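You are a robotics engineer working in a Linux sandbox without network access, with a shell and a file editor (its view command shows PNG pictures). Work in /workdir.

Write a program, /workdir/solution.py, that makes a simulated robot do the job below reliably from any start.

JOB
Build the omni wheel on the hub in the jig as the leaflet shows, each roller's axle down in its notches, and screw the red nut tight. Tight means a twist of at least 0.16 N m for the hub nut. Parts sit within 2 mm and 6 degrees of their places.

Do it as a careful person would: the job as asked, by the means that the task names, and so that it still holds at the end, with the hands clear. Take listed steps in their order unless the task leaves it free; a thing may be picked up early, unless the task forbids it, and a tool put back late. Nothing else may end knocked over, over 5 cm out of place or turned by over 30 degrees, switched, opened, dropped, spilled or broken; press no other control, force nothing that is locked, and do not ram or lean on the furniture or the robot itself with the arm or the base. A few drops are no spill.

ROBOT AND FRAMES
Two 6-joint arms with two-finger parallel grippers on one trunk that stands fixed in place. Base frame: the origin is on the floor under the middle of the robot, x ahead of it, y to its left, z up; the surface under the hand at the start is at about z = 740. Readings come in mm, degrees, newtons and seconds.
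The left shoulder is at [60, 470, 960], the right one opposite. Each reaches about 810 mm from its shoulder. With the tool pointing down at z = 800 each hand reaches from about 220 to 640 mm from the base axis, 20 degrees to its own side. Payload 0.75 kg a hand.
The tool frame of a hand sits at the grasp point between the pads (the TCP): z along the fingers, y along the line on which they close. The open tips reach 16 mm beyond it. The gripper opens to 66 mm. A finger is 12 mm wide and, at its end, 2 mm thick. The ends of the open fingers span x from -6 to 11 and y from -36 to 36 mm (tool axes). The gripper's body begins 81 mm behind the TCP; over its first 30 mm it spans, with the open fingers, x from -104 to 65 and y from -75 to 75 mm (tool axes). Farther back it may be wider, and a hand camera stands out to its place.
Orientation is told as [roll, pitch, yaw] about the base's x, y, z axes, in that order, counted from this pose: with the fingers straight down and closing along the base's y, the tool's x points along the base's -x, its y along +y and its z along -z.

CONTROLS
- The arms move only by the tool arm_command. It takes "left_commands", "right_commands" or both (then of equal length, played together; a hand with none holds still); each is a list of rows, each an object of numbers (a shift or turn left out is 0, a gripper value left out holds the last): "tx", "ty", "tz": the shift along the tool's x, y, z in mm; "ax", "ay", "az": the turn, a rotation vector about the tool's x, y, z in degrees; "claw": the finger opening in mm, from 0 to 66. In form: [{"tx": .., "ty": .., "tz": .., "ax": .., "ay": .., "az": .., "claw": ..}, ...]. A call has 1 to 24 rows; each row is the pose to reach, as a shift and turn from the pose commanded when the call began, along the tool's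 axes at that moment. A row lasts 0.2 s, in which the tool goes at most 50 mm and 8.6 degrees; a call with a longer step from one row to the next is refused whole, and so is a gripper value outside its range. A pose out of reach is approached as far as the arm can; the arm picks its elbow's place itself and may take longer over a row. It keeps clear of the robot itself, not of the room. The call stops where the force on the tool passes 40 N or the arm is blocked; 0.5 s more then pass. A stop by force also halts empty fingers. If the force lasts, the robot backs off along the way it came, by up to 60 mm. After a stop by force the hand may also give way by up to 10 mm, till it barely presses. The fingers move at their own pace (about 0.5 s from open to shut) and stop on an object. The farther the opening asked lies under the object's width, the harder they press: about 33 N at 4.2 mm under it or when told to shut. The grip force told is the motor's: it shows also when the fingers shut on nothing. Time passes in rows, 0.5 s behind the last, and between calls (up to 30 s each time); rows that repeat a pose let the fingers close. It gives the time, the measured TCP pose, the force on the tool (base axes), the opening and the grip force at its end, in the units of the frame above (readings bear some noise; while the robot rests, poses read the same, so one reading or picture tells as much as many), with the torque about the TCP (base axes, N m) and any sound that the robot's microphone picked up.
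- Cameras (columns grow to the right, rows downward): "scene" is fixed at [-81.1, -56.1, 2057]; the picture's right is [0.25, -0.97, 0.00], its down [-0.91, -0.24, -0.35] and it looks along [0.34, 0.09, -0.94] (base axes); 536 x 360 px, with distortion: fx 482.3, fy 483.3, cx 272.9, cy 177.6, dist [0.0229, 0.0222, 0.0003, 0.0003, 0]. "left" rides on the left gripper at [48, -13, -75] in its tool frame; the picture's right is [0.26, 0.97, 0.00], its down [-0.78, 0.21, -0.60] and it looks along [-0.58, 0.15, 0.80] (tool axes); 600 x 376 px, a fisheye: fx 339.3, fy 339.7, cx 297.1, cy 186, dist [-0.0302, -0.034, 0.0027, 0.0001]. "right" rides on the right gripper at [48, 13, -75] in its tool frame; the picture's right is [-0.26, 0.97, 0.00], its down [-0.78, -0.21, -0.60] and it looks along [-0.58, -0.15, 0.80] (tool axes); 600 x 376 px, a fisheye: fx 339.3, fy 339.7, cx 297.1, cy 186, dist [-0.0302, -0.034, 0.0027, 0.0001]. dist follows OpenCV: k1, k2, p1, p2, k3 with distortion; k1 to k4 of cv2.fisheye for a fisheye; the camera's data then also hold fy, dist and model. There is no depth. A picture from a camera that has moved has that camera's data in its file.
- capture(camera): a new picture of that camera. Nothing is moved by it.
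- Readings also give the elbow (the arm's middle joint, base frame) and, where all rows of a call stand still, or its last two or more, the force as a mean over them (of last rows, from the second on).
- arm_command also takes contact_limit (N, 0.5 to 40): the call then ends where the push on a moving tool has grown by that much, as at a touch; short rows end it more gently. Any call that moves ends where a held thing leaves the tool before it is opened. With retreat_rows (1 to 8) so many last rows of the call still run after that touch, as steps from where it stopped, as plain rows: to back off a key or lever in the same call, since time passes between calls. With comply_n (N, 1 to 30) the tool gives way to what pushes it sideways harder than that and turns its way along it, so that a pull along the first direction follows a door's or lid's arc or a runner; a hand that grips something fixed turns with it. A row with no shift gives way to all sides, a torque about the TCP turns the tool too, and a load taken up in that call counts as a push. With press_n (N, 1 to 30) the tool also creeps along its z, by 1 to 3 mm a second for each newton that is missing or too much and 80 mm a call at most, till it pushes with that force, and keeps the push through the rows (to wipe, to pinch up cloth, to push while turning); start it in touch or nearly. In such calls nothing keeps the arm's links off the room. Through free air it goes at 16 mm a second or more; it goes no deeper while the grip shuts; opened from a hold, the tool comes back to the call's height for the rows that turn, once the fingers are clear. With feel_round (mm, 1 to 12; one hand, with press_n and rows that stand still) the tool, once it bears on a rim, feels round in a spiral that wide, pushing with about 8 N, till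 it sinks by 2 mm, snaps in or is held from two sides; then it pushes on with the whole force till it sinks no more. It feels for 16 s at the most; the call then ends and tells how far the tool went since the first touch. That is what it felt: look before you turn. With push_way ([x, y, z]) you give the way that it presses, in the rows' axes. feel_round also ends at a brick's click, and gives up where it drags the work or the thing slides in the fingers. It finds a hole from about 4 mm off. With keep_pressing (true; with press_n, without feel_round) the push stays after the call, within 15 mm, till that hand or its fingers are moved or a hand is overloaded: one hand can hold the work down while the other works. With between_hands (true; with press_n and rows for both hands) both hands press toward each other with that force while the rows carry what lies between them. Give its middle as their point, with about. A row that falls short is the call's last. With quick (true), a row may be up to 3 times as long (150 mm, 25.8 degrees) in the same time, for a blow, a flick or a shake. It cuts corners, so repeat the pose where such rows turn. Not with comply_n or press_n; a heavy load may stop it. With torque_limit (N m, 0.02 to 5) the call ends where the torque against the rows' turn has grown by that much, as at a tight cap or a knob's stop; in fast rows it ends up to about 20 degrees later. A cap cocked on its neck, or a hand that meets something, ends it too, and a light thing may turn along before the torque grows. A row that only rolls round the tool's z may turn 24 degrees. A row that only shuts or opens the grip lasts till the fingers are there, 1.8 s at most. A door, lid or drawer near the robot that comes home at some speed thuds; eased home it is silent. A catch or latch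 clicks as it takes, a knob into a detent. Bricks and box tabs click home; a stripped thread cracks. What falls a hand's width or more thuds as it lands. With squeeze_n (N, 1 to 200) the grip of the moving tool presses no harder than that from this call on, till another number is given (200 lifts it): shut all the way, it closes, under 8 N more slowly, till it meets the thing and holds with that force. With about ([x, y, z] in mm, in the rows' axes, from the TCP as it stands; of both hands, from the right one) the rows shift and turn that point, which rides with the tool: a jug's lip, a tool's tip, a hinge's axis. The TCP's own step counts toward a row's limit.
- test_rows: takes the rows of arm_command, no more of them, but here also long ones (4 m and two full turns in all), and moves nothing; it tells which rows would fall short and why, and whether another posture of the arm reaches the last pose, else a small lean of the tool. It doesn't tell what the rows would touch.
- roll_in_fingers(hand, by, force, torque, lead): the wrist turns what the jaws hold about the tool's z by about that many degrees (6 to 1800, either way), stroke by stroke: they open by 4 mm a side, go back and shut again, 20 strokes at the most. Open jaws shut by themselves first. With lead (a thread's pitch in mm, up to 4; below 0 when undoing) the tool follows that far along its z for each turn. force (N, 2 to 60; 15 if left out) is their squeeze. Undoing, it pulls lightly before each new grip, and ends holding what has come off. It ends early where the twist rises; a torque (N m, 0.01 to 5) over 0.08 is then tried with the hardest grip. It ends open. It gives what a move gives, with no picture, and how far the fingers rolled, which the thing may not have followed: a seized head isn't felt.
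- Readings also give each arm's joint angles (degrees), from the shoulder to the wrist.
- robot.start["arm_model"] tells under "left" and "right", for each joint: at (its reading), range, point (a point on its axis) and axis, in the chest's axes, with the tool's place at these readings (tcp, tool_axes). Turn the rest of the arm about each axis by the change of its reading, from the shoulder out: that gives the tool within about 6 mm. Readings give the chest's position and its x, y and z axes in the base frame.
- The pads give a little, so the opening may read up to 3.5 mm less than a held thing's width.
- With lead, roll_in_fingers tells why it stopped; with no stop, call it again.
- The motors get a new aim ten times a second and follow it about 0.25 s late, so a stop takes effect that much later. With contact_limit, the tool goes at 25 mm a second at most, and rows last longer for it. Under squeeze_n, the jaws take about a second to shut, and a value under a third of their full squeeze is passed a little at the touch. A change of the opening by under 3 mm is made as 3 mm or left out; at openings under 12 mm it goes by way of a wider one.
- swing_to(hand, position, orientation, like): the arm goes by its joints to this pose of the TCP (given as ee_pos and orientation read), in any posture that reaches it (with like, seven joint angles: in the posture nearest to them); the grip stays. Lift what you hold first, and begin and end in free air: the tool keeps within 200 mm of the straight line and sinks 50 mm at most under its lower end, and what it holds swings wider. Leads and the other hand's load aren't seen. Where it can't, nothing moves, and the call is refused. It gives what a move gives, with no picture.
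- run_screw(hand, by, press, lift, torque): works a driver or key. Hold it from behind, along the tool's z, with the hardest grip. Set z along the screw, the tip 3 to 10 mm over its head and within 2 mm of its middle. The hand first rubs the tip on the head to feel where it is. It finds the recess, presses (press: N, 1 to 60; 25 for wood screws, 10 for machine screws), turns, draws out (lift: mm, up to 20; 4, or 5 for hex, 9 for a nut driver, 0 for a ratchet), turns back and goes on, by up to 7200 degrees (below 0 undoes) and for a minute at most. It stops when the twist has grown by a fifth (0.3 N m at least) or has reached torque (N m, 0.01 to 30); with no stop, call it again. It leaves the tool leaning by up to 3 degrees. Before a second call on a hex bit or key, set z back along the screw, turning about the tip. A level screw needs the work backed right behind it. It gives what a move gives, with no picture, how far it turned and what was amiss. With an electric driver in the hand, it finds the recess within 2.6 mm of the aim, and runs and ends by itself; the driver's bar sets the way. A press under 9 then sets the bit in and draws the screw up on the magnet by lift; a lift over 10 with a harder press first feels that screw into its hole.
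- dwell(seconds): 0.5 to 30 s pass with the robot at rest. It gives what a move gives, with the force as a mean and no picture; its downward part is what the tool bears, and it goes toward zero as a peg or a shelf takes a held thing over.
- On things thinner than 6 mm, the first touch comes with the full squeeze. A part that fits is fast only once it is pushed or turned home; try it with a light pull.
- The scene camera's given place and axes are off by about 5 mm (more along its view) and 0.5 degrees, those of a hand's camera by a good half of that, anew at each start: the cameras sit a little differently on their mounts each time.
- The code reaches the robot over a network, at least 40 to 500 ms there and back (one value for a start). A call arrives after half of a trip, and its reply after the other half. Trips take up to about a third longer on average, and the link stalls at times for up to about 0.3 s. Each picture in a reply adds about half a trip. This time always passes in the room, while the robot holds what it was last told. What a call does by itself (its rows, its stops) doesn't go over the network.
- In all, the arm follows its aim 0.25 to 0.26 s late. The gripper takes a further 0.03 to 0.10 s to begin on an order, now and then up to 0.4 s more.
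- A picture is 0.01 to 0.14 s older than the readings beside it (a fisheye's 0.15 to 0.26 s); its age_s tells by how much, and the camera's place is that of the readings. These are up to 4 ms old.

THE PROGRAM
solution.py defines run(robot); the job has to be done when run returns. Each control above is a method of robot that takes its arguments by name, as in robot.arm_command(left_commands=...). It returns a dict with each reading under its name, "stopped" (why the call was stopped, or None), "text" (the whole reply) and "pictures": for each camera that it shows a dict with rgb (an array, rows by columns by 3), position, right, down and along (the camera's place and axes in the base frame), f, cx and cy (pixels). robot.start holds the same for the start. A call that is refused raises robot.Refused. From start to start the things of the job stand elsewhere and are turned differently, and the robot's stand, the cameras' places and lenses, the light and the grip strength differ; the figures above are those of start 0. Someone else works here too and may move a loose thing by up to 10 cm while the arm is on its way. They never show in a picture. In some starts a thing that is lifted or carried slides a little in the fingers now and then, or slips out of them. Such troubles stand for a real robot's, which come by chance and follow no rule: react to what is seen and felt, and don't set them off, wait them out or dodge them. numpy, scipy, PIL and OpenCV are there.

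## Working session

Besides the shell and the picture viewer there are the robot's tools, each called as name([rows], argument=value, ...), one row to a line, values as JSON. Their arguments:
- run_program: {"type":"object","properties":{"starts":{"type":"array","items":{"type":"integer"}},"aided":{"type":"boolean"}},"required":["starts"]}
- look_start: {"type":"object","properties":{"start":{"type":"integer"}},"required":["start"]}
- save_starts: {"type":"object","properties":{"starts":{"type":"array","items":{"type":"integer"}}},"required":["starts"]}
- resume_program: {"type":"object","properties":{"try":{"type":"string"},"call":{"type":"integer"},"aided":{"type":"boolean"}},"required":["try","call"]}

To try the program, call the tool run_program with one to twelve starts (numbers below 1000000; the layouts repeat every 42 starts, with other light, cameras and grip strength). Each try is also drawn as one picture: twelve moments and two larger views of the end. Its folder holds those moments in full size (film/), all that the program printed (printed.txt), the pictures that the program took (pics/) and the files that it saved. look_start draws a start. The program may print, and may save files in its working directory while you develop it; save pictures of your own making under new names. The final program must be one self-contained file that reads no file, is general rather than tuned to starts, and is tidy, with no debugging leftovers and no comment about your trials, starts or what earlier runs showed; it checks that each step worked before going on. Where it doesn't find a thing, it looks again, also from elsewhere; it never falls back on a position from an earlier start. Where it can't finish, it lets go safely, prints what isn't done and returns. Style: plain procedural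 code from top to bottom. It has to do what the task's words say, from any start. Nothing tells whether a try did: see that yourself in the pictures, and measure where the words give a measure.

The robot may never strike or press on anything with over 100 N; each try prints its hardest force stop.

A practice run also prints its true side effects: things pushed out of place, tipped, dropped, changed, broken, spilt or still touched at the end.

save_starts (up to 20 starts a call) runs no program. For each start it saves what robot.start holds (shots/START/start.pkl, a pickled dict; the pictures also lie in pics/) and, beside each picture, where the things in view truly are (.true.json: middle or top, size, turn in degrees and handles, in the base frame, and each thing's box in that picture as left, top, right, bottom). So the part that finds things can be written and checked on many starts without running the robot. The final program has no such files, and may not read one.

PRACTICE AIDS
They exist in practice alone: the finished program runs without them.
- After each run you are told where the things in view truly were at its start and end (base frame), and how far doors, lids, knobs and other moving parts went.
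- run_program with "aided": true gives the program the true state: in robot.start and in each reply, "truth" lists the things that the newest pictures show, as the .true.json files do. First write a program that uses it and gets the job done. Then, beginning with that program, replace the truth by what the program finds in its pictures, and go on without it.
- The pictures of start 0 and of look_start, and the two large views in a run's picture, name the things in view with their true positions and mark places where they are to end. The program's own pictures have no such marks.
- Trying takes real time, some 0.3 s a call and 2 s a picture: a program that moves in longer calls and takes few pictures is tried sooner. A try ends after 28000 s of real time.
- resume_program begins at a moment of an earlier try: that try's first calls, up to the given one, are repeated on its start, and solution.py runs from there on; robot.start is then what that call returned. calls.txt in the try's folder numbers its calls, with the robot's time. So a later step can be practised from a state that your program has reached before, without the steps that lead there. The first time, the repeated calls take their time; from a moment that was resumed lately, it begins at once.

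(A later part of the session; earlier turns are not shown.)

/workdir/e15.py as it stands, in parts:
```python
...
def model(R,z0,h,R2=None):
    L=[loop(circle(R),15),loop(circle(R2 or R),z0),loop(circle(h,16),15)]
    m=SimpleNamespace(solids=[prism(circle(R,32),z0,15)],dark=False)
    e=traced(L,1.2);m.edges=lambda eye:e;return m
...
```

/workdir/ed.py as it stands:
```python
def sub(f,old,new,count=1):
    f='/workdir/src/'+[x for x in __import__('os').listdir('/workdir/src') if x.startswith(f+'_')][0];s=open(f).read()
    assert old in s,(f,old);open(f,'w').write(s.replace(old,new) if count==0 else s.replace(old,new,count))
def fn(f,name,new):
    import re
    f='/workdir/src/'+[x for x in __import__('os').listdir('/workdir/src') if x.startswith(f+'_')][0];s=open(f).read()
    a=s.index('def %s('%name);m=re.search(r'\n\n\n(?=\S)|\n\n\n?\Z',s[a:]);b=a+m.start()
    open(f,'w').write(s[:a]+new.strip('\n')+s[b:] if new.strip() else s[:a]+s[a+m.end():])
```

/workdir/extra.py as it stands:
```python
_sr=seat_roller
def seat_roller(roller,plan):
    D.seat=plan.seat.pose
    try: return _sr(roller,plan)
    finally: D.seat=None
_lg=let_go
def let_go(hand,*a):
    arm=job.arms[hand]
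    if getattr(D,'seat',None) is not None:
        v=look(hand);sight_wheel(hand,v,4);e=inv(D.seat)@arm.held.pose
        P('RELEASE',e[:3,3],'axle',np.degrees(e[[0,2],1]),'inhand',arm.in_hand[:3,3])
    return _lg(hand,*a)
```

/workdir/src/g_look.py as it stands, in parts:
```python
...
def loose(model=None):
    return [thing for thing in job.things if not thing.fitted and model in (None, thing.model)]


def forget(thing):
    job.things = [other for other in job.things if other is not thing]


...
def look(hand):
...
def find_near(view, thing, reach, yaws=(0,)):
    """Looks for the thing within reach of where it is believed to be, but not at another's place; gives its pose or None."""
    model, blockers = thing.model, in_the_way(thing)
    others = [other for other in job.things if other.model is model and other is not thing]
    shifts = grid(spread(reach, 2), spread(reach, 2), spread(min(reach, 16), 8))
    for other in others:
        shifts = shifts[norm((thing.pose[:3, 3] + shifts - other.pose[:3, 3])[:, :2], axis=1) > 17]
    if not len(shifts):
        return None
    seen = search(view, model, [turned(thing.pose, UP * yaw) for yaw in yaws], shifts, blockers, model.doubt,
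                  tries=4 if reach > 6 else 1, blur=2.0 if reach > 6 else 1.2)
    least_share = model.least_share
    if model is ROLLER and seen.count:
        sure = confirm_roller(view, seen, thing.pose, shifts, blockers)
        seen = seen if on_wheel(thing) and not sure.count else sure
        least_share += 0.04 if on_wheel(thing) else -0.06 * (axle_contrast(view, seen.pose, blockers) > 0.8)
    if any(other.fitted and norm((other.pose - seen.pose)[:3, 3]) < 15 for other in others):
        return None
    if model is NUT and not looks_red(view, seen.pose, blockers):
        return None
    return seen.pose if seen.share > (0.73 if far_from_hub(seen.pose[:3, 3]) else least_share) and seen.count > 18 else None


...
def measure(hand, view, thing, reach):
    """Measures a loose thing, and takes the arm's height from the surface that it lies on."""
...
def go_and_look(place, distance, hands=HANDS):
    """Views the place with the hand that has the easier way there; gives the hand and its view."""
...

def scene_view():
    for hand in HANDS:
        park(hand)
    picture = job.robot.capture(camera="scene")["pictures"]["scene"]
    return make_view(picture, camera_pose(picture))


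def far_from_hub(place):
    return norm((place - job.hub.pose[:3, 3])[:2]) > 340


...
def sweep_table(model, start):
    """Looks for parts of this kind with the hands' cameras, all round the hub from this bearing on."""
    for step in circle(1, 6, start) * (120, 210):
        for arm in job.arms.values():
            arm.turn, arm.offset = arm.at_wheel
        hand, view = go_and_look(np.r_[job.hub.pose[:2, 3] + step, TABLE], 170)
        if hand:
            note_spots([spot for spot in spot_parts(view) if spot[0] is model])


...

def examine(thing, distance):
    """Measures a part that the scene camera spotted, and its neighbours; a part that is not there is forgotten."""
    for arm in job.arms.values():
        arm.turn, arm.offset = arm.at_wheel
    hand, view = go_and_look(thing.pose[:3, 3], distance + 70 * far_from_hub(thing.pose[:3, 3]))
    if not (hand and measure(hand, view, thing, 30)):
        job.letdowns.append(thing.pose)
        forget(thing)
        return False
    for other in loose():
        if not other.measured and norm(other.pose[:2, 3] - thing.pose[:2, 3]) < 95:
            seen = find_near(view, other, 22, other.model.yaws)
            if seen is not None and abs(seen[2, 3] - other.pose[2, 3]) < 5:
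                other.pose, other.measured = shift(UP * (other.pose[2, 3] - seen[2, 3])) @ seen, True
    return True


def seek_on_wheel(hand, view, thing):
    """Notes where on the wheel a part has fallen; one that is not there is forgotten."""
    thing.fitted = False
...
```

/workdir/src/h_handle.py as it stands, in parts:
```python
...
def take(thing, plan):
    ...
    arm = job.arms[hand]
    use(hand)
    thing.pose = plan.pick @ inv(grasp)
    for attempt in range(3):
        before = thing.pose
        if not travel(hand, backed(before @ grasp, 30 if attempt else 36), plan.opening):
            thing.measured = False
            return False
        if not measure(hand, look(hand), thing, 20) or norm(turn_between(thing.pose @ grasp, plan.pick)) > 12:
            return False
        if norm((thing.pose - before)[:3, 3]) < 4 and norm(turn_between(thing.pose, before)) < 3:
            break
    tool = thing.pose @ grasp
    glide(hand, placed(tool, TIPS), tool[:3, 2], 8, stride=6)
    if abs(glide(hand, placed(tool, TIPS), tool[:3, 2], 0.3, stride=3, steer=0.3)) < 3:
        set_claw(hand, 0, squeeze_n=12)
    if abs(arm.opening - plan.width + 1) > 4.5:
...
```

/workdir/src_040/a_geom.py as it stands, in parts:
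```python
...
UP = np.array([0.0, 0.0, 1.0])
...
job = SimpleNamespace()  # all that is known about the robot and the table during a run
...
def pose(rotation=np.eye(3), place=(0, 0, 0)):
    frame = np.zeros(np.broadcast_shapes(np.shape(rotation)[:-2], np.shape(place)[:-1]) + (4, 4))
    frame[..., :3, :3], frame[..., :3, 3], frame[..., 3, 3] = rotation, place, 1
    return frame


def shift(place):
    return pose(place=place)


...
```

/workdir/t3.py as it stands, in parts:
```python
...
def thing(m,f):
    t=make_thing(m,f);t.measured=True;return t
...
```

```bash
cd /workdir && cat > p62.py <<'EOF'
exec(open('ed.py').read())
sub('g','''    if any(other.fitted and norm((other.pose - seen.pose)[:3, 3]) < 15 for other in others):
''','''    surer = [other for other in others if other.fitted or other.measured and not thing.measured]
    if any(norm((other.pose - seen.pose)[:3, 3]) < 15 for other in surer):
''')
fn('g','examine','''
def examine(thing, distance):
    """Measures a spotted part and its neighbours; a part that is not there is forgotten."""
    spot = thing.pose
    hand, view = look_at_table(spot[:3, 3], distance + 70 * far_from_hub(spot[:3, 3]))
    if not (hand and measure(hand, view, thing, 30)):
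        job.letdowns.append(spot)
        forget(thing)
        return False
    for other in loose():
        apart = norm(other.pose[:2, 3] - thing.pose[:2, 3])
        if not other.measured and apart < 95:
            if other.model is thing.model and apart < 15:  # the neighbour was measured instead, so the two change places
                other.pose = spot
            seen = find_near(view, other, 22, other.model.yaws)
            if seen is not None and abs(seen[2, 3] - other.pose[2, 3]) < 5:
                other.pose, other.measured = shift(UP * (other.pose[2, 3] - seen[2, 3])) @ seen, True
    return True
''')
sub('g','''def scene_view():''','''def look_at_table(place, distance):
    """Views a place on the table, with the arms' true poses as they were last found at the wheel."""
    for arm in job.arms.values():
        arm.turn, arm.offset = arm.at_wheel
    return go_and_look(place, distance)


def scene_view():''')
sub('g','''        for arm in job.arms.values():
            arm.turn, arm.offset = arm.at_wheel
        hand, view = go_and_look(np.r_[job.hub''','''        hand, view = look_at_table(np.r_[job.hub''')
sub('h','measure(hand, look(hand), thing, 20)','measure(hand, look(hand), thing, 24)')
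EOF
python3 p62.py; python3 mk.py 0 13; cp -r src src_047
```

```text
(no output)
```

run_program(starts=[1017,51,135,1019,1020,1021,1022,1023,1024,1025,1026,1027])

```text
start 1017: the program ran to its end; ended at 3706 s after 1176 calls; force stops 0; side effects: none; picture: runs/047_start1017/film.png
truly, at the start (base frame, mm): notched plate middle [376.0, -243.0, 747.0], turned -118.0 degrees; star plate middle [549.0, -228.0, 748.0], turned 18.0 degrees; rubber roller middle [378.0, -89.0, 752.0], turned 143.0 degrees; rubber roller middle [636.0, 29.0, 752.0], turned -84.0 degrees; rubber roller middle [466.0, 68.0, 752.0], turned 88.0 degrees; rubber roller middle [422.0, 267.0, 752.0], turned 147.0 degrees; rubber roller middle [445.0, -128.0, 752.0], turned -3.0 degrees; rubber roller middle [621.0, 3.0, 752.0], turned 24.0 degrees; rubber roller middle [641.0, 266.0, 752.0], turned 129.0 degrees; rubber roller middle [335.0, 131.0, 752.0], turned 56.0 degrees; hub nut middle [399.0, -5.0, 747.0], turned 151.0 degrees; wheel hub middle [490.0, -20.0, 782.0], turned -90.0 degrees; red lead middle [443.0, -465.0, 743.0]; red plug middle [536.0, -441.0, 746.0], turned -90.0 degrees; parts board middle [515.0, 144.0, 746.0], turned -91.0 degrees; red plug middle [536.0, -489.0, 746.0], turned -90.0 degrees
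truly, at the end (base frame, mm): notched plate middle [490.0, -20.0, 779.0], turned -180.0 degrees; star plate middle [549.0, -228.0, 748.0], turned 18.0 degrees; rubber roller middle [455.0, -55.0, 784.0], turned 46.0 degrees; rubber roller middle [491.0, -70.0, 784.0], turned -90.0 degrees; rubber roller middle [525.0, 16.0, 784.0], turned 47.0 degrees; rubber roller middle [455.0, 15.0, 784.0], turned 135.0 degrees; rubber roller middle [526.0, -55.0, 784.0], turned -45.0 degrees; rubber roller middle [659.0, 14.0, 752.0], turned 106.0 degrees; rubber roller middle [490.0, 30.0, 784.0], turned 90.0 degrees; rubber roller middle [441.0, -20.0, 784.0], turned 0.0 degrees; hub nut middle [399.0, -5.0, 747.0], turned 151.0 degrees; red plug middle [536.0, -441.0, 746.0], turned -90.0 degrees; red plug middle [536.0, -489.0, 746.0], turned -90.0 degrees; black plug middle [537.0, -546.0, 746.0], turned -90.0 degrees; black plug middle [537.0, -594.0, 746.0], turned -90.0 degrees; red lead middle [443.0, -465.0, 743.0]
ck 1 call 22 t 60
ck 2 call 115 t 247
ck 3 call 155 t 318
ck 4 call 209 t 413
ck 5 call 252 t 490
ck 6 call 287 t 545
ck 7 call 326 t 622
ck 8 call 367 t 692
ck 9 call 433 t 870
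Traceback (most recent call last):
  File "solution.py", line 1869, in dev_run
    try: body(Rob(robot))
         ~~~~^^^^^^^^^^^^
  File "solution.py", line 1889, in body
    steps[k]();checkpoint(k+1)
    ~~~~~~~~^^
  File "solution.py", line 1735, in mount_roller
    bring(ROLLER, empty, seat_roller)
    ~~~~~^^^^^^^^^^^^^^^^^^^^^^^^^^^^
  File "solution.py", line 1573, in bring
    raise Trouble("the %s would not go into place" % model.name)
<run_path>.Trouble: the roller would not go into place

start 51: the program ran to its end; ended at 1260 s after 907 calls; force stops 0; side effects: none; picture: runs/047_start51/film.png
truly, at the start (base frame, mm): notched plate middle [376.0, -243.0, 747.0], turned -118.0 degrees; star plate middle [549.0, -228.0, 748.0], turned 18.0 degrees; rubber roller middle [378.0, -89.0, 752.0], turned 143.0 degrees; rubber roller middle [636.0, 29.0, 752.0], turned -84.0 degrees; rubber roller middle [466.0, 68.0, 752.0], turned 88.0 degrees; rubber roller middle [422.0, 267.0, 752.0], turned 147.0 degrees; rubber roller middle [445.0, -128.0, 752.0], turned -3.0 degrees; rubber roller middle [621.0, 3.0, 752.0], turned 24.0 degrees; rubber roller middle [641.0, 266.0, 752.0], turned 129.0 degrees; rubber roller middle [335.0, 131.0, 752.0], turned 56.0 degrees; hub nut middle [399.0, -5.0, 747.0], turned 151.0 degrees; wheel hub middle [490.0, -20.0, 782.0], turned -90.0 degrees; parts board middle [515.0, 144.0, 746.0], turned -91.0 degrees
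truly, at the end (base frame, mm): notched plate middle [490.0, -20.0, 779.0], turned 178.0 degrees; star plate middle [490.0, -20.0, 795.0], turned -2.0 degrees; rubber roller middle [524.0, -57.0, 784.0], turned 134.0 degrees; rubber roller middle [540.0, -23.0, 784.0], turned -2.0 degrees; rubber roller middle [489.0, -70.0, 784.0], turned 88.0 degrees; rubber roller middle [457.0, 17.0, 784.0], turned 132.0 degrees; rubber roller middle [454.0, -54.0, 784.0], turned -137.0 degrees; rubber roller middle [440.0, -18.0, 784.0], turned -2.0 degrees; rubber roller middle [492.0, 30.0, 784.0], turned 88.0 degrees; rubber roller middle [527.0, 14.0, 784.0], turned 43.0 degrees; hub nut middle [490.0, -20.0, 812.0], turned -171.0 degrees; black lead middle [438.0, -570.0, 743.0]; red lead middle [443.0, -465.0, 743.0]
ck 1 call 22 t 50
ck 2 call 117 t 192
ck 3 call 154 t 238
ck 4 call 210 t 321
ck 5 call 245 t 356
ck 6 call 282 t 405
ck 7 call 347 t 494
ck 8 call 380 t 526
ck 9 call 421 t 578
ck 10 call 461 t 639
ck 11 call 556 t 753
ck 12 call 905 t 1252
ck 13 call 907 t 1260

start 135: the program ran to its end; ended at 1626 s after 888 calls; force stops 0; side effects: none; picture: runs/047_start135/film.png
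truly, at the start (base frame, mm): notched plate middle [376.0, -243.0, 747.0], turned -118.0 degrees; star plate middle [549.0, -228.0, 748.0], turned 18.0 degrees; rubber roller middle [378.0, -89.0, 752.0], turned 143.0 degrees; rubber roller middle [636.0, 30.0, 752.0], turned -84.0 degrees; rubber roller middle [466.0, 68.0, 752.0], turned 88.0 degrees; rubber roller middle [422.0, 267.0, 752.0], turned 147.0 degrees; rubber roller middle [445.0, -128.0, 752.0], turned -3.0 degrees; rubber roller middle [621.0, 3.0, 752.0], turned 24.0 degrees; rubber roller middle [641.0, 267.0, 752.0], turned 129.0 degrees; rubber roller middle [335.0, 131.0, 752.0], turned 56.0 degrees; hub nut middle [399.0, -5.0, 747.0], turned 151.0 degrees; wheel hub middle [490.0, -20.0, 782.0], turned -90.0 degrees; parts board middle [515.0, 144.0, 746.0], turned -91.0 degrees; red lead middle [443.0, -465.0, 743.0]; red plug middle [537.0, -441.0, 746.0], turned -90.0 degrees
truly, at the end (base frame, mm): notched plate middle [490.0, -20.0, 779.0], turned 177.0 degrees; star plate middle [490.0, -20.0, 795.0], turned -2.0 degrees; rubber roller middle [523.0, -57.0, 784.0], turned 132.0 degrees; rubber roller middle [488.0, -70.0, 784.0], turned -93.0 degrees; rubber roller middle [440.0, -17.0, 784.0], turned 177.0 degrees; rubber roller middle [457.0, 17.0, 784.0], turned 132.0 degrees; rubber roller middle [454.0, -54.0, 784.0], turned 42.0 degrees; rubber roller middle [540.0, -23.0, 784.0], turned 177.0 degrees; rubber roller middle [493.0, 30.0, 784.0], turned 88.0 degrees; rubber roller middle [527.0, 13.0, 784.0], turned 42.0 degrees; hub nut middle [490.0, -20.0, 812.0], turned 94.0 degrees; black lead middle [439.0, -570.0, 743.0]; red lead middle [443.0, -465.0, 743.0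]
ck 1 call 22 t 58
ck 2 call 116 t 236
ck 3 call 155 t 301
ck 4 call 189 t 352
ck 5 call 228 t 419
ck 6 call 289 t 528
ck 7 call 325 t 591
ck 8 call 360 t 640
ck 9 call 396 t 700
ck 10 call 436 t 771
ck 11 call 504 t 879
ck 12 call 886 t 1616
ck 13 call 888 t 1626

start 1019: the program ran to its end; ended at 1430 s after 1001 calls; force stops 0; side effects: none; picture: runs/047_start1019/film.png
truly, at the start (base frame, mm): notched plate middle [401.0, -140.0, 747.0], turned 124.0 degrees; star plate middle [568.0, -123.0, 748.0], turned -84.0 degrees; rubber roller middle [322.0, 307.0, 752.0], turned 141.0 degrees; rubber roller middle [608.0, 88.0, 752.0], turned -82.0 degrees; rubber roller middle [362.0, -7.0, 752.0], turned -173.0 degrees; rubber roller middle [389.0, 318.0, 752.0], turned 58.0 degrees; rubber roller middle [482.0, 103.0, 752.0], turned 46.0 degrees; rubber roller middle [615.0, -11.0, 752.0], turned 119.0 degrees; rubber roller middle [500.0, 217.0, 761.0], turned 36.0 degrees; rubber roller middle [604.0, 148.0, 761.0], turned -95.0 degrees; hub nut middle [376.0, 47.0, 747.0], turned -83.0 degrees; parts board middle [480.0, 205.0, 746.0], turned -90.0 degrees; wheel hub middle [490.0, 30.0, 782.0], turned -90.0 degrees
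truly, at the end (base frame, mm): notched plate middle [490.0, 30.0, 779.0], turned -2.0 degrees; star plate middle [490.0, 30.0, 795.0], turned -91.0 degrees; rubber roller middle [491.0, 80.0, 784.0], turned 89.0 degrees; rubber roller middle [539.0, 29.0, 784.0], turned 178.0 degrees; rubber roller middle [440.0, 32.0, 784.0], turned 178.0 degrees; rubber roller middle [526.0, 64.0, 784.0], turned -136.0 degrees; rubber roller middle [456.0, 67.0, 784.0], turned 133.0 degrees; rubber roller middle [488.0, -19.0, 784.0], turned 88.0 degrees; rubber roller middle [524.0, -5.0, 784.0], turned -47.0 degrees; rubber roller middle [453.0, -3.0, 784.0], turned -137.0 degrees; hub nut middle [490.0, 30.0, 812.0], turned 1.0 degrees; black lead middle [438.0, -520.0, 743.0]; red lead middle [443.0, -415.0, 743.0]; black plug middle [537.0, -544.0, 746.0], turned -90.0 degrees; black plug middle [537.0, -496.0, 746.0], turned -90.0 degrees
ck 1 call 22 t 50
ck 2 call 146 t 222
ck 3 call 189 t 290
ck 4 call 235 t 335
ck 5 call 271 t 385
ck 6 call 315 t 459
ck 7 call 352 t 501
ck 8 call 385 t 535
ck 9 call 420 t 573
ck 10 call 485 t 662
ck 11 call 630 t 832
ck 12 call 999 t 1422
ck 13 call 1001 t 1430

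start 1020: the program ran to its end; ended at 990 s after 783 calls; force stops 0; side effects: none; picture: runs/047_start1020/film.png
truly, at the start (base frame, mm): notched plate middle [364.0, -190.0, 747.0], turned 15.0 degrees; star plate middle [557.0, -166.0, 748.0], turned -6.0 degrees; rubber roller middle [525.0, 177.0, 753.0], turned -5.0 degrees; rubber roller middle [598.0, 136.0, 752.0], turned -93.0 degrees; rubber roller middle [312.0, 275.0, 752.0], turned -63.0 degrees; rubber roller middle [427.0, 360.0, 752.0], turned -93.0 degrees; rubber roller middle [649.0, 195.0, 752.0], turned 172.0 degrees; rubber roller middle [365.0, 61.0, 752.0], turned -153.0 degrees; rubber roller middle [534.0, 352.0, 752.0], turned -174.0 degrees; rubber roller middle [400.0, -25.0, 752.0], turned -134.0 degrees; hub nut middle [468.0, -48.0, 747.0], turned 128.0 degrees; parts board middle [480.0, 255.0, 746.0], turned -90.0 degrees; wheel hub middle [490.0, 80.0, 782.0], turned -90.0 degrees; red lead middle [443.0, -365.0, 743.0]
truly, at the end (base frame, mm): notched plate middle [490.0, 80.0, 779.0], turned -91.0 degrees; star plate middle [490.0, 80.0, 795.0], turned -1.0 degrees; rubber roller middle [540.0, 79.0, 784.0], turned -1.0 degrees; rubber roller middle [490.0, 30.0, 784.0], turned -91.0 degrees; rubber roller middle [456.0, 116.0, 784.0], turned -46.0 degrees; rubber roller middle [441.0, 81.0, 784.0], turned 179.0 degrees; rubber roller middle [454.0, 46.0, 784.0], turned -136.0 degrees; rubber roller middle [525.0, 44.0, 784.0], turned -46.0 degrees; rubber roller middle [491.0, 130.0, 784.0], turned -91.0 degrees; rubber roller middle [526.0, 114.0, 784.0], turned -136.0 degrees; hub nut middle [490.0, 80.0, 812.0], turned -165.0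 degrees; black lead middle [438.0, -470.0, 743.0]; red lead middle [443.0, -365.0, 743.0]
ck 1 call 22 t 49
ck 2 call 63 t 104
ck 3 call 101 t 154
ck 4 call 136 t 190
ck 5 call 204 t 265
ck 6 call 239 t 298
ck 7 call 274 t 334
ck 8 call 339 t 396
ck 9 call 428 t 470
ck 10 call 467 t 517
ck 11 call 538 t 620
ck 12 call 781 t 982
ck 13 call 783 t 990

start 1021: the program ran to its end; ended at 1275 s after 954 calls; force stops 1, the hardest at 40 N; side effects: none; picture: runs/047_start1021/film.png
truly, at the start (base frame, mm): notched plate middle [439.0, -192.0, 747.0], turned 169.0 degrees; star plate middle [599.0, -180.0, 748.0], turned 177.0 degrees; rubber roller middle [501.0, 359.0, 752.0], turned 164.0 degrees; rubber roller middle [581.0, -10.0, 752.0], turned -114.0 degrees; rubber roller middle [632.0, 174.0, 752.0], turned -171.0 degrees; rubber roller middle [351.0, 303.0, 752.0], turned 172.0 degrees; rubber roller middle [426.0, 9.0, 752.0], turned 116.0 degrees; rubber roller middle [446.0, 126.0, 752.0], turned 49.0 degrees; rubber roller middle [571.0, 222.0, 761.0], turned 93.0 degrees; rubber roller middle [644.0, 54.0, 752.0], turned 166.0 degrees; hub nut middle [419.0, 365.0, 747.0], turned -169.0 degrees; wheel hub middle [540.0, 80.0, 782.0], turned -90.0 degrees; parts board middle [530.0, 255.0, 746.0], turned -90.0 degrees
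truly, at the end (base frame, mm): notched plate middle [540.0, 80.0, 779.0], turned -2.0 degrees; star plate middle [540.0, 80.0, 795.0], turned 179.0 degrees; rubber roller middle [490.0, 82.0, 784.0], turned -2.0 degrees; rubber roller middle [538.0, 31.0, 784.0], turned 88.0 degrees; rubber roller middle [506.0, 116.0, 784.0], turned 133.0 degrees; rubber roller middle [589.0, 78.0, 784.0], turned -2.0 degrees; rubber roller middle [576.0, 114.0, 784.0], turned 43.0 degrees; rubber roller middle [574.0, 44.0, 784.0], turned -47.0 degrees; rubber roller middle [503.0, 47.0, 784.0], turned 43.0 degrees; rubber roller middle [542.0, 130.0, 784.0], turned 88.0 degrees; hub nut middle [540.0, 80.0, 812.0], turned 152.0 degrees; black lead middle [488.0, -470.0, 743.0]
ck 1 call 22 t 48
ck 2 call 127 t 206
ck 3 call 215 t 306
ck 4 call 268 t 361
ck 5 call 304 t 393
ck 6 call 353 t 435
ck 7 call 393 t 481
ck 8 call 462 t 569
ck 9 call 513 t 623
ck 10 call 583 t 704
ck 11 call 656 t 813
ck 12 call 952 t 1267
ck 13 call 954 t 1275

start 1022: the program ran to its end; ended at 998 s after 672 calls; force stops 0; side effects: none; picture: runs/047_start1022/film.png
truly, at the start (base frame, mm): notched plate middle [366.0, -240.0, 747.0], turned -166.0 degrees; star plate middle [531.0, -473.0, 748.0], turned -15.0 degrees; rubber roller middle [375.0, -150.0, 752.0], turned 131.0 degrees; rubber roller middle [408.0, -419.0, 752.0], turned 146.0 degrees; rubber roller middle [580.0, -238.0, 752.0], turned -159.0 degrees; rubber roller middle [486.0, -366.0, 752.0], turned 73.0 degrees; rubber roller middle [558.0, 57.0, 752.0], turned -131.0 degrees; rubber roller middle [538.0, -141.0, 752.0], turned 144.0 degrees; rubber roller middle [294.0, 53.0, 752.0],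 turned -1.0 degrees; rubber roller middle [315.0, -52.0, 752.0], turned -168.0 degrees; hub nut middle [450.0, 57.0, 747.0], turned -177.0 degrees; wheel hub middle [490.0, -220.0, 782.0], turned -90.0 degrees; parts board middle [480.0, -45.0, 746.0], turned -90.0 degrees; leaflet middle [736.0, -136.0, 873.0], turned -87.0 degrees
truly, at the end (base frame, mm): notched plate middle [490.0, -220.0, 779.0], turned -178.0 degrees; star plate middle [490.0, -220.0, 795.0], turned 2.0 degrees; rubber roller middle [540.0, -219.0, 784.0], turned -178.0 degrees; rubber roller middle [440.0, -223.0, 784.0], turned -178.0 degrees; rubber roller middle [453.0, -187.0, 784.0], turned -43.0 degrees; rubber roller middle [456.0, -257.0, 784.0], turned 47.0 degrees; rubber roller middle [492.0, -270.0, 784.0], turned 92.0 degrees; rubber roller middle [524.0, -184.0, 784.0], turned 47.0 degrees; rubber roller middle [487.0, -171.0, 784.0], turned -88.0 degrees; rubber roller middle [526.0, -254.0, 784.0], turned 136.0 degrees; hub nut middle [490.0, -220.0, 812.0], turned -85.0 degrees; red lead middle [443.0, -665.0, 743.0]; black lead middle [438.0, -770.0, 743.0]; red plug middle [536.0, -641.0, 746.0], turned -90.0 degrees
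ck 1 call 22 t 53
ck 2 call 72 t 116
ck 3 call 107 t 158
ck 4 call 149 t 203
ck 5 call 183 t 245
ck 6 call 228 t 296
ck 7 call 264 t 340
ck 8 call 329 t 445
ck 9 call 400 t 519
ck 10 call 437 t 566
ck 11 call 503 t 649
ck 12 call 669 t 984
ck 13 call 672 t 998

start 1023: the program ran to its end; ended at 1008 s after 730 calls; force stops 0; side effects: none; picture: runs/047_start1023/film.png
truly, at the start (base frame, mm): notched plate middle [398.0, -192.0, 747.0], turned -70.0 degrees; star plate middle [552.0, -75.0, 748.0], turned 90.0 degrees; rubber roller middle [311.0, 41.0, 752.0], turned -51.0 degrees; rubber roller middle [562.0, 151.0, 752.0], turned 72.0 degrees; rubber roller middle [495.0, 244.0, 761.0], turned 148.0 degrees; rubber roller middle [506.0, 363.0, 752.0], turned -177.0 degrees; rubber roller middle [408.0, 102.0, 752.0], turned 36.0 degrees; rubber roller middle [425.0, 376.0, 752.0], turned -175.0 degrees; rubber roller middle [632.0, 215.0, 752.0], turned 153.0 degrees; rubber roller middle [388.0, 30.0, 752.0], turned 70.0 degrees; hub nut middle [345.0, 105.0, 747.0], turned -11.0 degrees; wheel hub middle [490.0, 80.0, 782.0], turned -90.0 degrees; parts board middle [480.0, 255.0, 746.0], turned -90.0 degrees; red lead middle [443.0, -365.0, 743.0]; red plug middle [537.0, -341.0, 746.0], turned -90.0 degrees; red plug middle [537.0, -389.0, 746.0], turned -90.0 degrees
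truly, at the end (base frame, mm): notched plate middle [490.0, 80.0, 779.0], turned 0.0 degrees; star plate middle [490.0, 80.0, 795.0], turned 90.0 degrees; rubber roller middle [490.0, 31.0, 784.0], turned 90.0 degrees; rubber roller middle [525.0, 115.0, 784.0], turned 45.0 degrees; rubber roller middle [525.0, 44.0, 784.0], turned 134.0 degrees; rubber roller middle [490.0, 130.0, 784.0], turned -90.0 degrees; rubber roller middle [540.0, 79.0, 784.0], turned -1.0 degrees; rubber roller middle [455.0, 115.0, 784.0], turned -45.0 degrees; rubber roller middle [455.0, 45.0, 784.0], turned 45.0 degrees; rubber roller middle [440.0, 80.0, 784.0], turned -1.0 degrees; hub nut middle [490.0, 80.0, 812.0], turned -10.0 degrees; black lead middle [438.0, -470.0, 743.0]; red lead middle [443.0, -365.0, 743.0]
ck 1 call 22 t 48
ck 2 call 100 t 167
ck 3 call 133 t 200
ck 4 call 175 t 242
ck 5 call 212 t 282
ck 6 call 246 t 319
ck 7 call 278 t 348
ck 8 call 311 t 380
ck 9 call 364 t 433
ck 10 call 398 t 466
ck 11 call 498 t 596
ck 12 call 728 t 1000
ck 13 call 730 t 1008

start 1024: the program ran to its end; ended at 1104 s after 840 calls; force stops 0; side effects: none; picture: runs/047_start1024/film.png
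truly, at the start (base frame, mm): notched plate middle [378.0, -273.0, 747.0], turned -40.0 degrees; star plate middle [581.0, -194.0, 748.0], turned -81.0 degrees; rubber roller middle [315.0, -2.0, 752.0], turned -35.0 degrees; rubber roller middle [609.0, -4.0, 752.0], turned -26.0 degrees; rubber roller middle [609.0, -76.0, 752.0], turned -58.0 degrees; rubber roller middle [515.0, 45.0, 761.0], turned 5.0 degrees; rubber roller middle [540.0, 211.0, 752.0], turned 0.0 degrees; rubber roller middle [313.0, -64.0, 752.0], turned -13.0 degrees; rubber roller middle [381.0, -13.0, 752.0], turned -157.0 degrees; rubber roller middle [597.0, 214.0, 752.0], turned 136.0 degrees; hub nut middle [447.0, 210.0, 747.0], turned -77.0 degrees; wheel hub middle [490.0, -70.0, 782.0], turned -90.0 degrees; parts board middle [480.0, 105.0, 746.0], turned -90.0 degrees
truly, at the end (base frame, mm): notched plate middle [490.0, -70.0, 779.0], turned -92.0 degrees; star plate middle [490.0, -70.0, 795.0], turned -92.0 degrees; rubber roller middle [440.0, -67.0, 784.0], turned -2.0 degrees; rubber roller middle [454.0, -104.0, 784.0], turned 43.0 degrees; rubber roller middle [540.0, -73.0, 784.0], turned -2.0 degrees; rubber roller middle [527.0, -37.0, 784.0], turned 42.0 degrees; rubber roller middle [457.0, -33.0, 784.0], turned -47.0 degrees; rubber roller middle [524.0, -106.0, 784.0], turned -48.0 degrees; rubber roller middle [489.0, -120.0, 784.0], turned 88.0 degrees; rubber roller middle [493.0, -20.0, 784.0], turned 88.0 degrees; hub nut middle [490.0, -70.0, 812.0], turned -133.0 degrees; black lead middle [438.0, -620.0, 743.0]; red lead middle [443.0, -515.0, 743.0]; black plug middle [537.0, -596.0, 746.0], turned -90.0 degrees; red plug middle [536.0, -539.0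, 746.0], turned -90.0 degrees; black plug middle [537.0, -644.0, 746.0], turned -90.0 degrees
ck 1 call 22 t 49
ck 2 call 101 t 184
ck 3 call 140 t 232
ck 4 call 180 t 285
ck 5 call 215 t 318
ck 6 call 261 t 365
ck 7 call 303 t 404
ck 8 call 413 t 498
ck 9 call 459 t 542
ck 10 call 493 t 574
ck 11 call 535 t 619
ck 12 call 838 t 1096
ck 13 call 840 t 1104

start 1025: the program ran to its end; ended at 1408 s after 1011 calls; force stops 0; side effects: none; picture: runs/047_start1025/film.png
truly, at the start (base frame, mm): notched plate middle [385.0, -229.0, 747.0], turned -22.0 degrees; star plate middle [559.0, -179.0, 748.0], turned 54.0 degrees; rubber roller middle [369.0, -59.0, 752.0], turned 14.0 degrees; rubber roller middle [322.0, -95.0, 752.0], turned 3.0 degrees; rubber roller middle [313.0, 146.0, 752.0], turned 111.0 degrees; rubber roller middle [567.0, -5.0, 752.0], turned 157.0 degrees; rubber roller middle [306.0, -14.0, 752.0], turned -94.0 degrees; rubber roller middle [358.0, 12.0, 752.0], turned -100.0 degrees; rubber roller middle [437.0, 57.0, 752.0], turned -157.0 degrees; rubber roller middle [343.0, 198.0, 752.0], turned -11.0 degrees; hub nut middle [312.0, 204.0, 747.0], turned 63.0 degrees; parts board middle [490.0, 183.0, 746.0], turned -101.0 degrees; wheel hub middle [490.0, -20.0, 782.0], turned -90.0 degrees
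truly, at the end (base frame, mm): notched plate middle [490.0, -20.0, 779.0], turned -94.0 degrees; star plate middle [490.0, -20.0, 795.0], turned 87.0 degrees; rubber roller middle [540.0, -24.0, 784.0], turned -4.0 degrees; rubber roller middle [522.0, -58.0, 784.0], turned -49.0 degrees; rubber roller middle [527.0, 13.0, 784.0], turned 42.0 degrees; rubber roller middle [493.0, 30.0, 784.0], turned -94.0 degrees; rubber roller middle [486.0, -69.0, 784.0], turned -94.0 degrees; rubber roller middle [452.0, -52.0, 784.0], turned 41.0 degrees; rubber roller middle [441.0, -16.0, 784.0], turned 176.0 degrees; rubber roller middle [458.0, 18.0, 784.0], turned 131.0 degrees; hub nut middle [490.0, -20.0, 812.0], turned 141.0 degrees; black lead middle [438.0, -570.0, 743.0]; red lead middle [443.0, -465.0, 743.0]; black plug middle [537.0, -594.0, 746.0], turned -90.0 degrees; black plug middle [537.0, -546.0, 746.0], turned -90.0 degrees
ck 1 call 22 t 51
ck 2 call 138 t 221
ck 3 call 201 t 312
ck 4 call 240 t 352
ck 5 call 273 t 386
ck 6 call 324 t 438
ck 7 call 369 t 496
ck 8 call 403 t 532
ck 9 call 516 t 664
ck 10 call 550 t 700
ck 11 call 640 t 805
ck 12 call 1009 t 1400
ck 13 call 1011 t 1408

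start 1026: the program ran to its end; ended at 917 s after 674 calls; force stops 0; side effects: none; picture: runs/047_start1026/film.png
truly, at the start (base frame, mm): notched plate middle [262.0, -247.0, 747.0], turned 108.0 degrees; star plate middle [437.0, -224.0, 748.0], turned 27.0 degrees; rubber roller middle [427.0, 96.0, 752.0], turned -115.0 degrees; rubber roller middle [469.0, -44.0, 752.0], turned -150.0 degrees; rubber roller middle [406.0, -57.0, 752.0], turned -143.0 degrees; rubber roller middle [271.0, 296.0, 752.0], turned -119.0 degrees; rubber roller middle [297.0, 53.0, 752.0], turned -72.0 degrees; rubber roller middle [303.0, 106.0, 752.0], turned -109.0 degrees; rubber roller middle [330.0, 171.0, 761.0], turned -21.0 degrees; rubber roller middle [521.0, 177.0, 755.0], turned -115.0 degrees; hub nut middle [344.0, -108.0, 747.0], turned 145.0 degrees; wheel hub middle [390.0, 30.0, 782.0], turned -90.0 degrees; parts board middle [380.0, 205.0, 746.0], turned -90.0 degrees; leaflet middle [685.0, 56.0, 873.0], turned -99.0 degrees; red lead middle [343.0, -415.0, 743.0]; red plug middle [436.0, -391.0, 746.0], turned -90.0 degrees
truly, at the end (base frame, mm): notched plate middle [390.0, 30.0, 779.0], turned 0.0 degrees; star plate middle [390.0, 30.0, 795.0], turned 0.0 degrees; rubber roller middle [355.0, 65.0, 784.0], turned 135.0 degrees; rubber roller middle [425.0, -5.0, 784.0], turned 135.0 degrees; rubber roller middle [390.0, -19.0, 784.0], turned 90.0 degrees; rubber roller middle [425.0, 66.0, 784.0], turned -135.0 degrees; rubber roller middle [390.0, 80.0, 784.0], turned -90.0 degrees; rubber roller middle [340.0, 31.0, 784.0], turned -180.0 degrees; rubber roller middle [355.0, -5.0, 784.0], turned 45.0 degrees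; rubber roller middle [440.0, 31.0, 784.0], turned -180.0 degrees; hub nut middle [344.0, -108.0, 747.0], turned 145.0 degrees; wheel hub middle [390.0, 30.0, 782.0], turned -89.0 degrees; parts board middle [379.0, 206.0, 746.0], turned -90.0 degrees; leaflet middle [685.0, 56.0, 873.0], turned -99.0 degrees; black lead middle [338.0, -520.0, 743.0]; red lead middle [343.0, -415.0, 743.0]
ck 1 call 22 t 53
ck 2 call 114 t 174
ck 3 call 150 t 214
ck 4 call 212 t 308
ck 5 call 248 t 346
ck 6 call 284 t 385
ck 7 call 367 t 470
ck 8 call 477 t 588
ck 9 call 510 t 631
ck 10 call 562 t 682
t_roller]*8+[lambda:(mount_rollers(),mount_star_plate()),lambda:mount_nut(),clear_hands]
                                                                                                ~~~~~~~~~~~~~~~~^^
  File "solution.py", line 1756, in mount_star_plate
    bring(STAR, [job.top.pose @ shift(UP * NOTCHED_HEIGHT)], seat_plate)
    ~~~~~^^^^^^^^^^^^^^^^^^^^^^^^^^^^^^^^^^^^^^^^^^^^^^^^^^^^^^^^^^^^^^^
  File "solution.py", line 1561, in bring
    thing = locate(model)
  File "solution.py", line 1831, in g
    try: r=f(*a,**k)
           ~^^^^^^^^
  File "solution.py", line 1314, in locate
    raise Trouble("no loose %s was found" % model.name)
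<run_path>.Trouble: no loose star plate was found

start 1027: the program ran to its end; ended at 944 s after 631 calls; force stops 0; side effects: none; picture: runs/047_start1027/film.png
truly, at the start (base frame, mm): notched plate middle [318.0, -191.0, 747.0], turned -96.0 degrees; star plate middle [474.0, -242.0, 748.0], turned -87.0 degrees; rubber roller middle [390.0, 249.0, 752.0], turned -90.0 degrees; rubber roller middle [510.0, -63.0, 752.0], turned -36.0 degrees; rubber roller middle [300.0, 214.0, 761.0], turned -18.0 degrees; rubber roller middle [342.0, 120.0, 761.0], turned -141.0 degrees; rubber roller middle [317.0, -11.0, 752.0], turned 89.0 degrees; rubber roller middle [514.0, 123.0, 752.0], turned -158.0 degrees; rubber roller middle [449.0, 83.0, 761.0], turned 82.0 degrees; rubber roller middle [515.0, 258.0, 752.0], turned -159.0 degrees; hub nut middle [373.0, -335.0, 747.0], turned -82.0 degrees; wheel hub middle [390.0, -20.0, 782.0], turned -90.0 degrees; parts board middle [337.0, 150.0, 746.0], turned -93.0 degrees; leaflet middle [688.0, 4.0, 873.0], turned -99.0 degrees; red plug middle [436.0, -441.0, 746.0], turned -90.0 degrees; red lead middle [343.0, -465.0, 743.0]
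truly, at the end (base frame, mm): notched plate middle [390.0, -20.0, 779.0], turned -90.0 degrees; star plate middle [390.0, -20.0, 795.0], turned -90.0 degrees; rubber roller middle [389.0, 30.0, 784.0], turned -90.0 degrees; rubber roller middle [440.0, -21.0, 784.0], turned 0.0 degrees; rubber roller middle [354.0, -54.0, 784.0], turned 45.0 degrees; rubber roller middle [425.0, -55.0, 784.0], turned 134.0 degrees; rubber roller middle [354.0, 15.0, 784.0], turned 135.0 degrees; rubber roller middle [425.0, 15.0, 784.0], turned -135.0 degrees; rubber roller middle [340.0, -20.0, 784.0], turned -1.0 degrees; rubber roller middle [389.0, -69.0, 784.0], turned 90.0 degrees; hub nut middle [390.0, -20.0, 812.0], turned 39.0 degrees; black lead middle [338.0, -570.0, 743.0]; red lead middle [343.0, -465.0, 743.0]; black plug middle [437.0, -594.0, 746.0], turned -90.0 degrees; black plug middle [437.0, -546.0, 746.0], turned -90.0 degrees; red plug middle [436.0, -489.0, 746.0], turned -90.0 degrees
ck 1 call 22 t 54
ck 2 call 66 t 113
ck 3 call 108 t 167
ck 4 call 147 t 214
ck 5 call 196 t 270
ck 6 call 241 t 327
ck 7 call 277 t 374
ck 8 call 313 t 418
ck 9 call 347 t 460
ck 10 call 390 t 523
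ck 11 call 458 t 603
ck 12 call 629 t 935
ck 13 call 631 t 944
```

```bash
cd /workdir && python3 rep.py '047*' | cut -c1-700; awk '$1>=562' runs/047_start1026/log.txt | grep -v "nudge\|fit roller" | cut -c1-170 | head -70
```

```text
047_start1017 |1 22:fetch_from 42:put_down 66:put_down 67:!!the held thing left the tool [] |2 |3 168:!!the held thing left the tool [] 171:take-F |4 |5 |6 |7 |8 369:examine-F 371:seek_on_wh 371:?-F 373:seek_on_wh 385:examine-F 388:examine-F 391:examine-F |9 439:examine-F 442:examine-F 445:examine-F 450:seek_on_wh 450:?-F 452:seek_on_wh 452:?-F 454:seek_on_wh 454:?-F 454:sweep_tabl 474:examine-F 476:examine-F 478:seek_on_wh 478:?-F 480:seek_on_wh 480:?-F 482:seek_on_wh 482:?-F 484:examine-F 486:examine-F 492:seek_on_wh 492:?-F 494:seek_on_wh 494:?-F 496:seek_on_wh 496:?-F 496:sweep_tabl 516:examine-F 518:examine-F 520:seek_on_wh 520:?-F 522:seek_on_wh 522:?-F 524:seek_on_wh 524:?-F 526:exami
047_start1019 |1 22:fetch_from 43:put_down 89:seat_plate-F 89:put_down |2 |3 |4 |5 |6 |7 |8 |9 437:put_down |10 524:seat_plate-F 524:put_down 571:seat_plate-F 571:put_down |11 |12 |13 strokes 27
047_start1020 |1 22:fetch_from |2 |3 |4 141:take-F |5 |6 |7 |8 372:short4.2 |9 |10 487:put_down |11 |12 |13 strokes 14
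047_start1021 |1 22:fetch_from 42:put_down 71:put_down |2 168:seat_roller-F 168:put_down |3 |4 |5 |6 |7 410:put_down |8 |9 528:put_down |10 608:put_down |11 923:!!the force on the tool passed its limit at 40 N (the readings |12 |13 strokes 23
047_start1022 |1 22:fetch_from |2 |3 |4 |5 |6 |7 282:put_down |8 370:short5.4 |9 |10 486:plate_is_down-F 486:press_plat |11 |12 |13 strokes 10
047_start1023 |1 22:fetch_from 27:take-F 47:put_down |2 |3 |4 |5 |6 |7 |8 |9 |10 421:put_down 480:plate_is_down-F 480:press_plat |11 511:!!the held thing left the tool [] 512:hover-F 512:start_nut-F 517:examine-F 519:seek_on_wh 519:?-F 524:seek_on_wh 524:?-F 526:seek_on_wh 526:?-F |12 |13 strokes 13
047_start1024 |1 22:fetch_from 47:put_down |2 |3 |4 |5 |6 |7 377:short5.7 |8 |9 |10 |11 552:put_down |12 |13 strokes 19
047_start1025 |1 22:fetch_from 42:put_down 89:seat_plate-F 89:put_down |2 157:put_down |3 |4 |5 |6 |7 |8 433:short4.7 442:seek_on_wh 442:check-F 442:seat_roller-F 482:seek_on_wh 482:check-F 482:seat_roller-F |9 |10 590:seat_plate-F 590:put_down |11 |12 |13 strokes 28
047_start1026 |1 22:fetch_from 61:seat_plate-F 61:put_down |2 |3 167:put_down |4 |5 |6 |7 396:hover-F 396:seat_roller-F 396:put_down |8 |9 |10 592:!!the held thing left the tool [] 593:seat_plate-F 595:examine-F 597:seek_on_wh 597:?-F 599:seek_on_wh 599:?-F 601:seek_on_wh 601:?-F 608:seek_on_wh 608:?-F 610:seek_on_wh 610:?-F 612:seek_on_wh 612:?-F 612:sweep_tabl 633:seek_on_wh 633:?-F 635:seek_on_wh 635:?-F 637:seek_on_wh 637:?-F 637:sweep_tabl 658:seek_on_wh 658:?-F 660:seek_on_wh 660:?-F 662:seek_on_wh 662:?-F 662:sweep_tabl strokes 0
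047_start1027 |1 22:fetch_from |2 |3 |4 |5 236:short4.9 |6 |7 |8 |9 |10 441:plate_is_down-F 441:press_plat |11 517:sightnut-F |12 |13 strokes 10
047_start135 |1 22:fetch_from 38:put_down 62:put_down |2 |3 |4 |5 244:!!the held thing left the tool [] 246:put_down |6 |7 |8 |9 |10 486:plate_is_down-F 486:press_plat |11 |12 |13 strokes 27
047_start51 |1 22:fetch_from 38:put_down 61:put_down |2 |3 159:examine-F |4 |5 |6 298:put_down |7 |8 416:short4.2 |9 |10 502:seat_plate-F 502:put_down |11 |12 |13 strokes 24
 562   682   fit notched plate #562 402 0.85 d [0.3 0.  0.1] own [0.3 0.  0.1] rot [0.  0.  0.1]
 562   682  check_roller left . roller[352.  -7. 783.] <[351.5  -7.1 783.3] y-135.3 t0.0> -> True
 562   682 -> True
 562   682 === checkpoint 10
 562   682 inspect_rollers
 563   685  travel left <[378.4  43.1 871. ] y120.0 t5.0> err [-0.9 -2.1 -0.5] [-0.3  0.1  0.1] j [-53.  51.  56.   2.  71.  15.] True
 564   685  fit notched plate #564 463 0.86 d [-0.6  1.4 -0.3] own [-0.6  1.4 -0.3] rot [ 1.  -0.   0.1]
 565   688  travel left <[348.2  70.  848.2] y120.0 t5.0> err [2.3 0.1 0.3] [-0.2 -0.2  0.1] j [-54.  45.  71.   3.  62.  13.] True
 566   688   fit notched plate #566 485 0.85 d [-1.  -0.3  0.6] own [-1.  -0.3  0.6] rot [-0.1  0.3 -0.5]
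 566   688  check_roller left . roller[352.  64. 783.] <[351.9  63.6 783.3] y134.7 t0.0> -> True
 567   690  travel left <[333.4  34.7 848.2] y120.0 t5.0> err [-3.7  1.5 -2.2] [ 0.6  0.2 -0.3] j [-58.  49.  64.   3.  66.  10.] True
 568   690   fit notched plate #568 413 0.85 d [ 1.5 -0.4  0.1] own [ 1.5 -0.4  0.1] rot [-0.2 -0.4  0.2]
 568   690  check_roller left . roller[337.  28. 783.] <[337.1  28.3 783.3] y179.7 t0.0> -> True
 568   690 -> True
 568   690 locate star plate
 568   690  examine star plate[ 436. -230.  740.] 80
 570   699   travel left <[ 170.4  582.9 1011.9] y-126.5 t4.8> err [-0.6  0.3  3.8] [ 0.4 -0.1 -0.2] j [ 45. -25. 120.   0.  85.   0.] True
 572   706   travel right <[ 422.2 -238.   834.3] y-150.0 t5.0> err [-1.2 -2.4 -1.9] [-0.1  0.2 -0.1] j [31. 34. 92.  5. 49. -4.] True
 573   706   fit star plate #573 529 0.95 d [-0.6  0.8 -2.8] own [-0.2  1.  -2.8] rot [-0.7 -1.  -1.6]
 573   706  -> True
 573   706 -> star plate[ 435. -229.  740.]
 573   706 plan_move star plate[ 435. -229.  740.] [.] -> plan(right 0.9 w34 <[387.1  28.  786.4] y-0.3 t0.0>)
 573   706 rehearse plan(right 0.9 w34 <[387.1  28.  786.4] y-0.3 t0.0>)
 574   711  travel right <[382.4  22.6 871.1] y-130.3 t10.0> err [-3.  -1.  -4.5] [-0.5  0.5 -0. ] j [56. 58. 43.  2. 68.  4.] True
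 575   711  fit notched plate #575 391 0.84 d [-4.2 -1.6 -2.3] own [-4.2 -1.6 -2.3] rot [-0.3  0.5 -1.4]
 576   713  travel right <[386.1  26.9 838.6] y-130.3 t10.0> err [-0.5 -0.7 -0.2] [-0.1  0.2  0. ] j [56. 61. 43.  2. 65.  5.] True
 577   713  fit notched plate #577 407 0.84 d [ 0.1  0.2 -0.1] own [ 0.1  0.2 -0.1] rot [ 0.   0.1 -0.1]
 577   713 -> True
 577   713 take star plate[ 435. -229.  740.] plan(right 0.9 w34 <[387.1  28.  786.4] y-0.3 t0.0>)
 578   717  travel right <[ 432.5 -234.4  799.4] y-106.4 t10.2> err [1.4 1.2 1.3] [ 0.1 -0.3  0.2] j [ 29.  39.  93.  15.  41. -56.] True
 579   717  fit star plate #579 449 0.91 d [ 5.  -0.3  0.3] own [ 4.5 -2.3  0.2] rot [-0.6 -1.   1.1]
 580   719  travel right <[ 436.9 -233.6  793.5] y-105.1 t10.6> err [-0.9 -0.8 -0.2] [-0.2  0.3  0.3] j [ 29.  40.  93.  14.  40. -57.] True
 581   719  fit star plate #581 433 0.90 d [-0.5 -0.  -0. ] own [-0.4  0.2  0. ] rot [-0.  0. -0.]
 585   723  glide right [ 439.6 -229.5  748.4] [ 0.1  0.2 -1. ] 8 -> 8.2
 588   726  glide right [ 439.6 -229.5  748.4] [ 0.1  0.2 -1. ] 0.3 -> 0.5
 589   727  set_claw right 0 -> None
 590   729  move_straight right [ 0.  0. 25.] -> True
 591   729  fit star plate #591 355 0.84 d [-0.2 -0.8 -0.2] own [-0.5 -0.6 -0.2] rot [-0.1  0.2  0. ]
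 591   729 -> True
 591   729 seat_plate star plate[ 439. -231.  763.] plan(right 0.9 w34 <[387.1  28.  786.4] y-0.3 t0.0>)
 592   733  !! arm_command stopped in row 13 (right hand): the held thing left the tool; the commanded pose is now the measured one []
 593   734  travel right <[389.5  30.9 852. ] y-130.3 t10.0> err [-2.2  0.5 -5.2] [0.  0.1 0.1] j [57. 62. 39.  2. 68.  6.] False
 593   734 -> False
 593   734 locate star plate
 593   734  examine star plate[385.  29. 740.] 80
 594   736   travel right <[372.7   7.6 832.5] y-120.0 t10.0> err [-0.5  1.   0.8] [-0.1 -0.1  0.2] j [56. 56. 53.  5. 59. -7.] True
 595   736   fit star plate #595 5 0.29 d [25.6 37.3 13.8] own [38.9 23.  13.8] rot [ 0.3 -0.7  1. ]
 595   736  -> False
 595   736  search_wheel star plate
 596   739   travel right <[408.3   4.  862.7] y-120.0 t15.0> err [ 2.2 -0.5 -1.6] [-0.1 -0.3 -0.3] j [ 52.  54.  51.   6.  58. -10.] True
 597   739   seek_on_wheel right . star plate[422.  28. 782.]
 597   739    fit notched plate #597 170 0.36 d [ 1.7 -1.   6.4] own [ 1.7 -1.   6.4] rot [ 0.3 -0.5  0.1]
 597   739   -> False
 598   741   travel right <[356.   34.6 862.7] y-120.0 t15.0> err [0.6 1.3 0.7] [ 0.3 -0.1  0.2] j [59. 53. 53.  4. 57. -4.] True
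 599   741   seek_on_wheel right . star plate[370.  58. 782.]
 599   741    fit notched plate #599 269 0.40 d [-0.3 -1.4 18.3] own [-0.3 -1.4 18.3] rot [-0.7  0.5 -0.7]
 599   741   -> False
 600   743   travel right <[362.9 -13.5 866.3] y-120.0 t5.0> err [0.6 0.6 1.6] [ 0.2 -0.1 -0.2] j [55. 52. 53.  4. 68. -6.] True
 601   743   seek_on_wheel right . star plate[369.  -2. 782.]
 601   743    fit notched plate #601 232 0.35 d [-0.9 -0.3  5.4] own [-0.9 -0.3  5.4] rot [0.4 0.1 0.3]
 601   743   -> False
 601   743  survey
 603   752   travel right <[ 180.3 -595.8 1006.8] y134.3 t3.5> err [ 0.6 -0.1  0.7] [ 0.1 -0.2  0.1] j [-45. -25. 120.   0.  85.  -0.] True
 604   752  survey
 605   752  search_wheel star plate
 607   764   travel left <[410.7  34.4 866.3] y150.0 t5.0> err [-5.8 -0.4 -3.6] [ 0.6  0.5 -0.4] j [-52.  57.  45.   5.  76. -14.] True
 608   764   seek_on_wheel left . star plate[422.  28. 782.]
 608   764    fit notched plate #608 205 0.39 d [-1.2 -0.2 17.4] own [-1.2 -0.3 17.4] rot [ 0.5  1.  -0.1]
 608   764   -> False
 609   766   travel left <[363.2  69.8 866.3] y120.0 t5.0> err [-0.4 -1.   1.9] [ 0.1 -0.1 -0.1] j [-53.  45.  67.   3.  66.  15.] True
```

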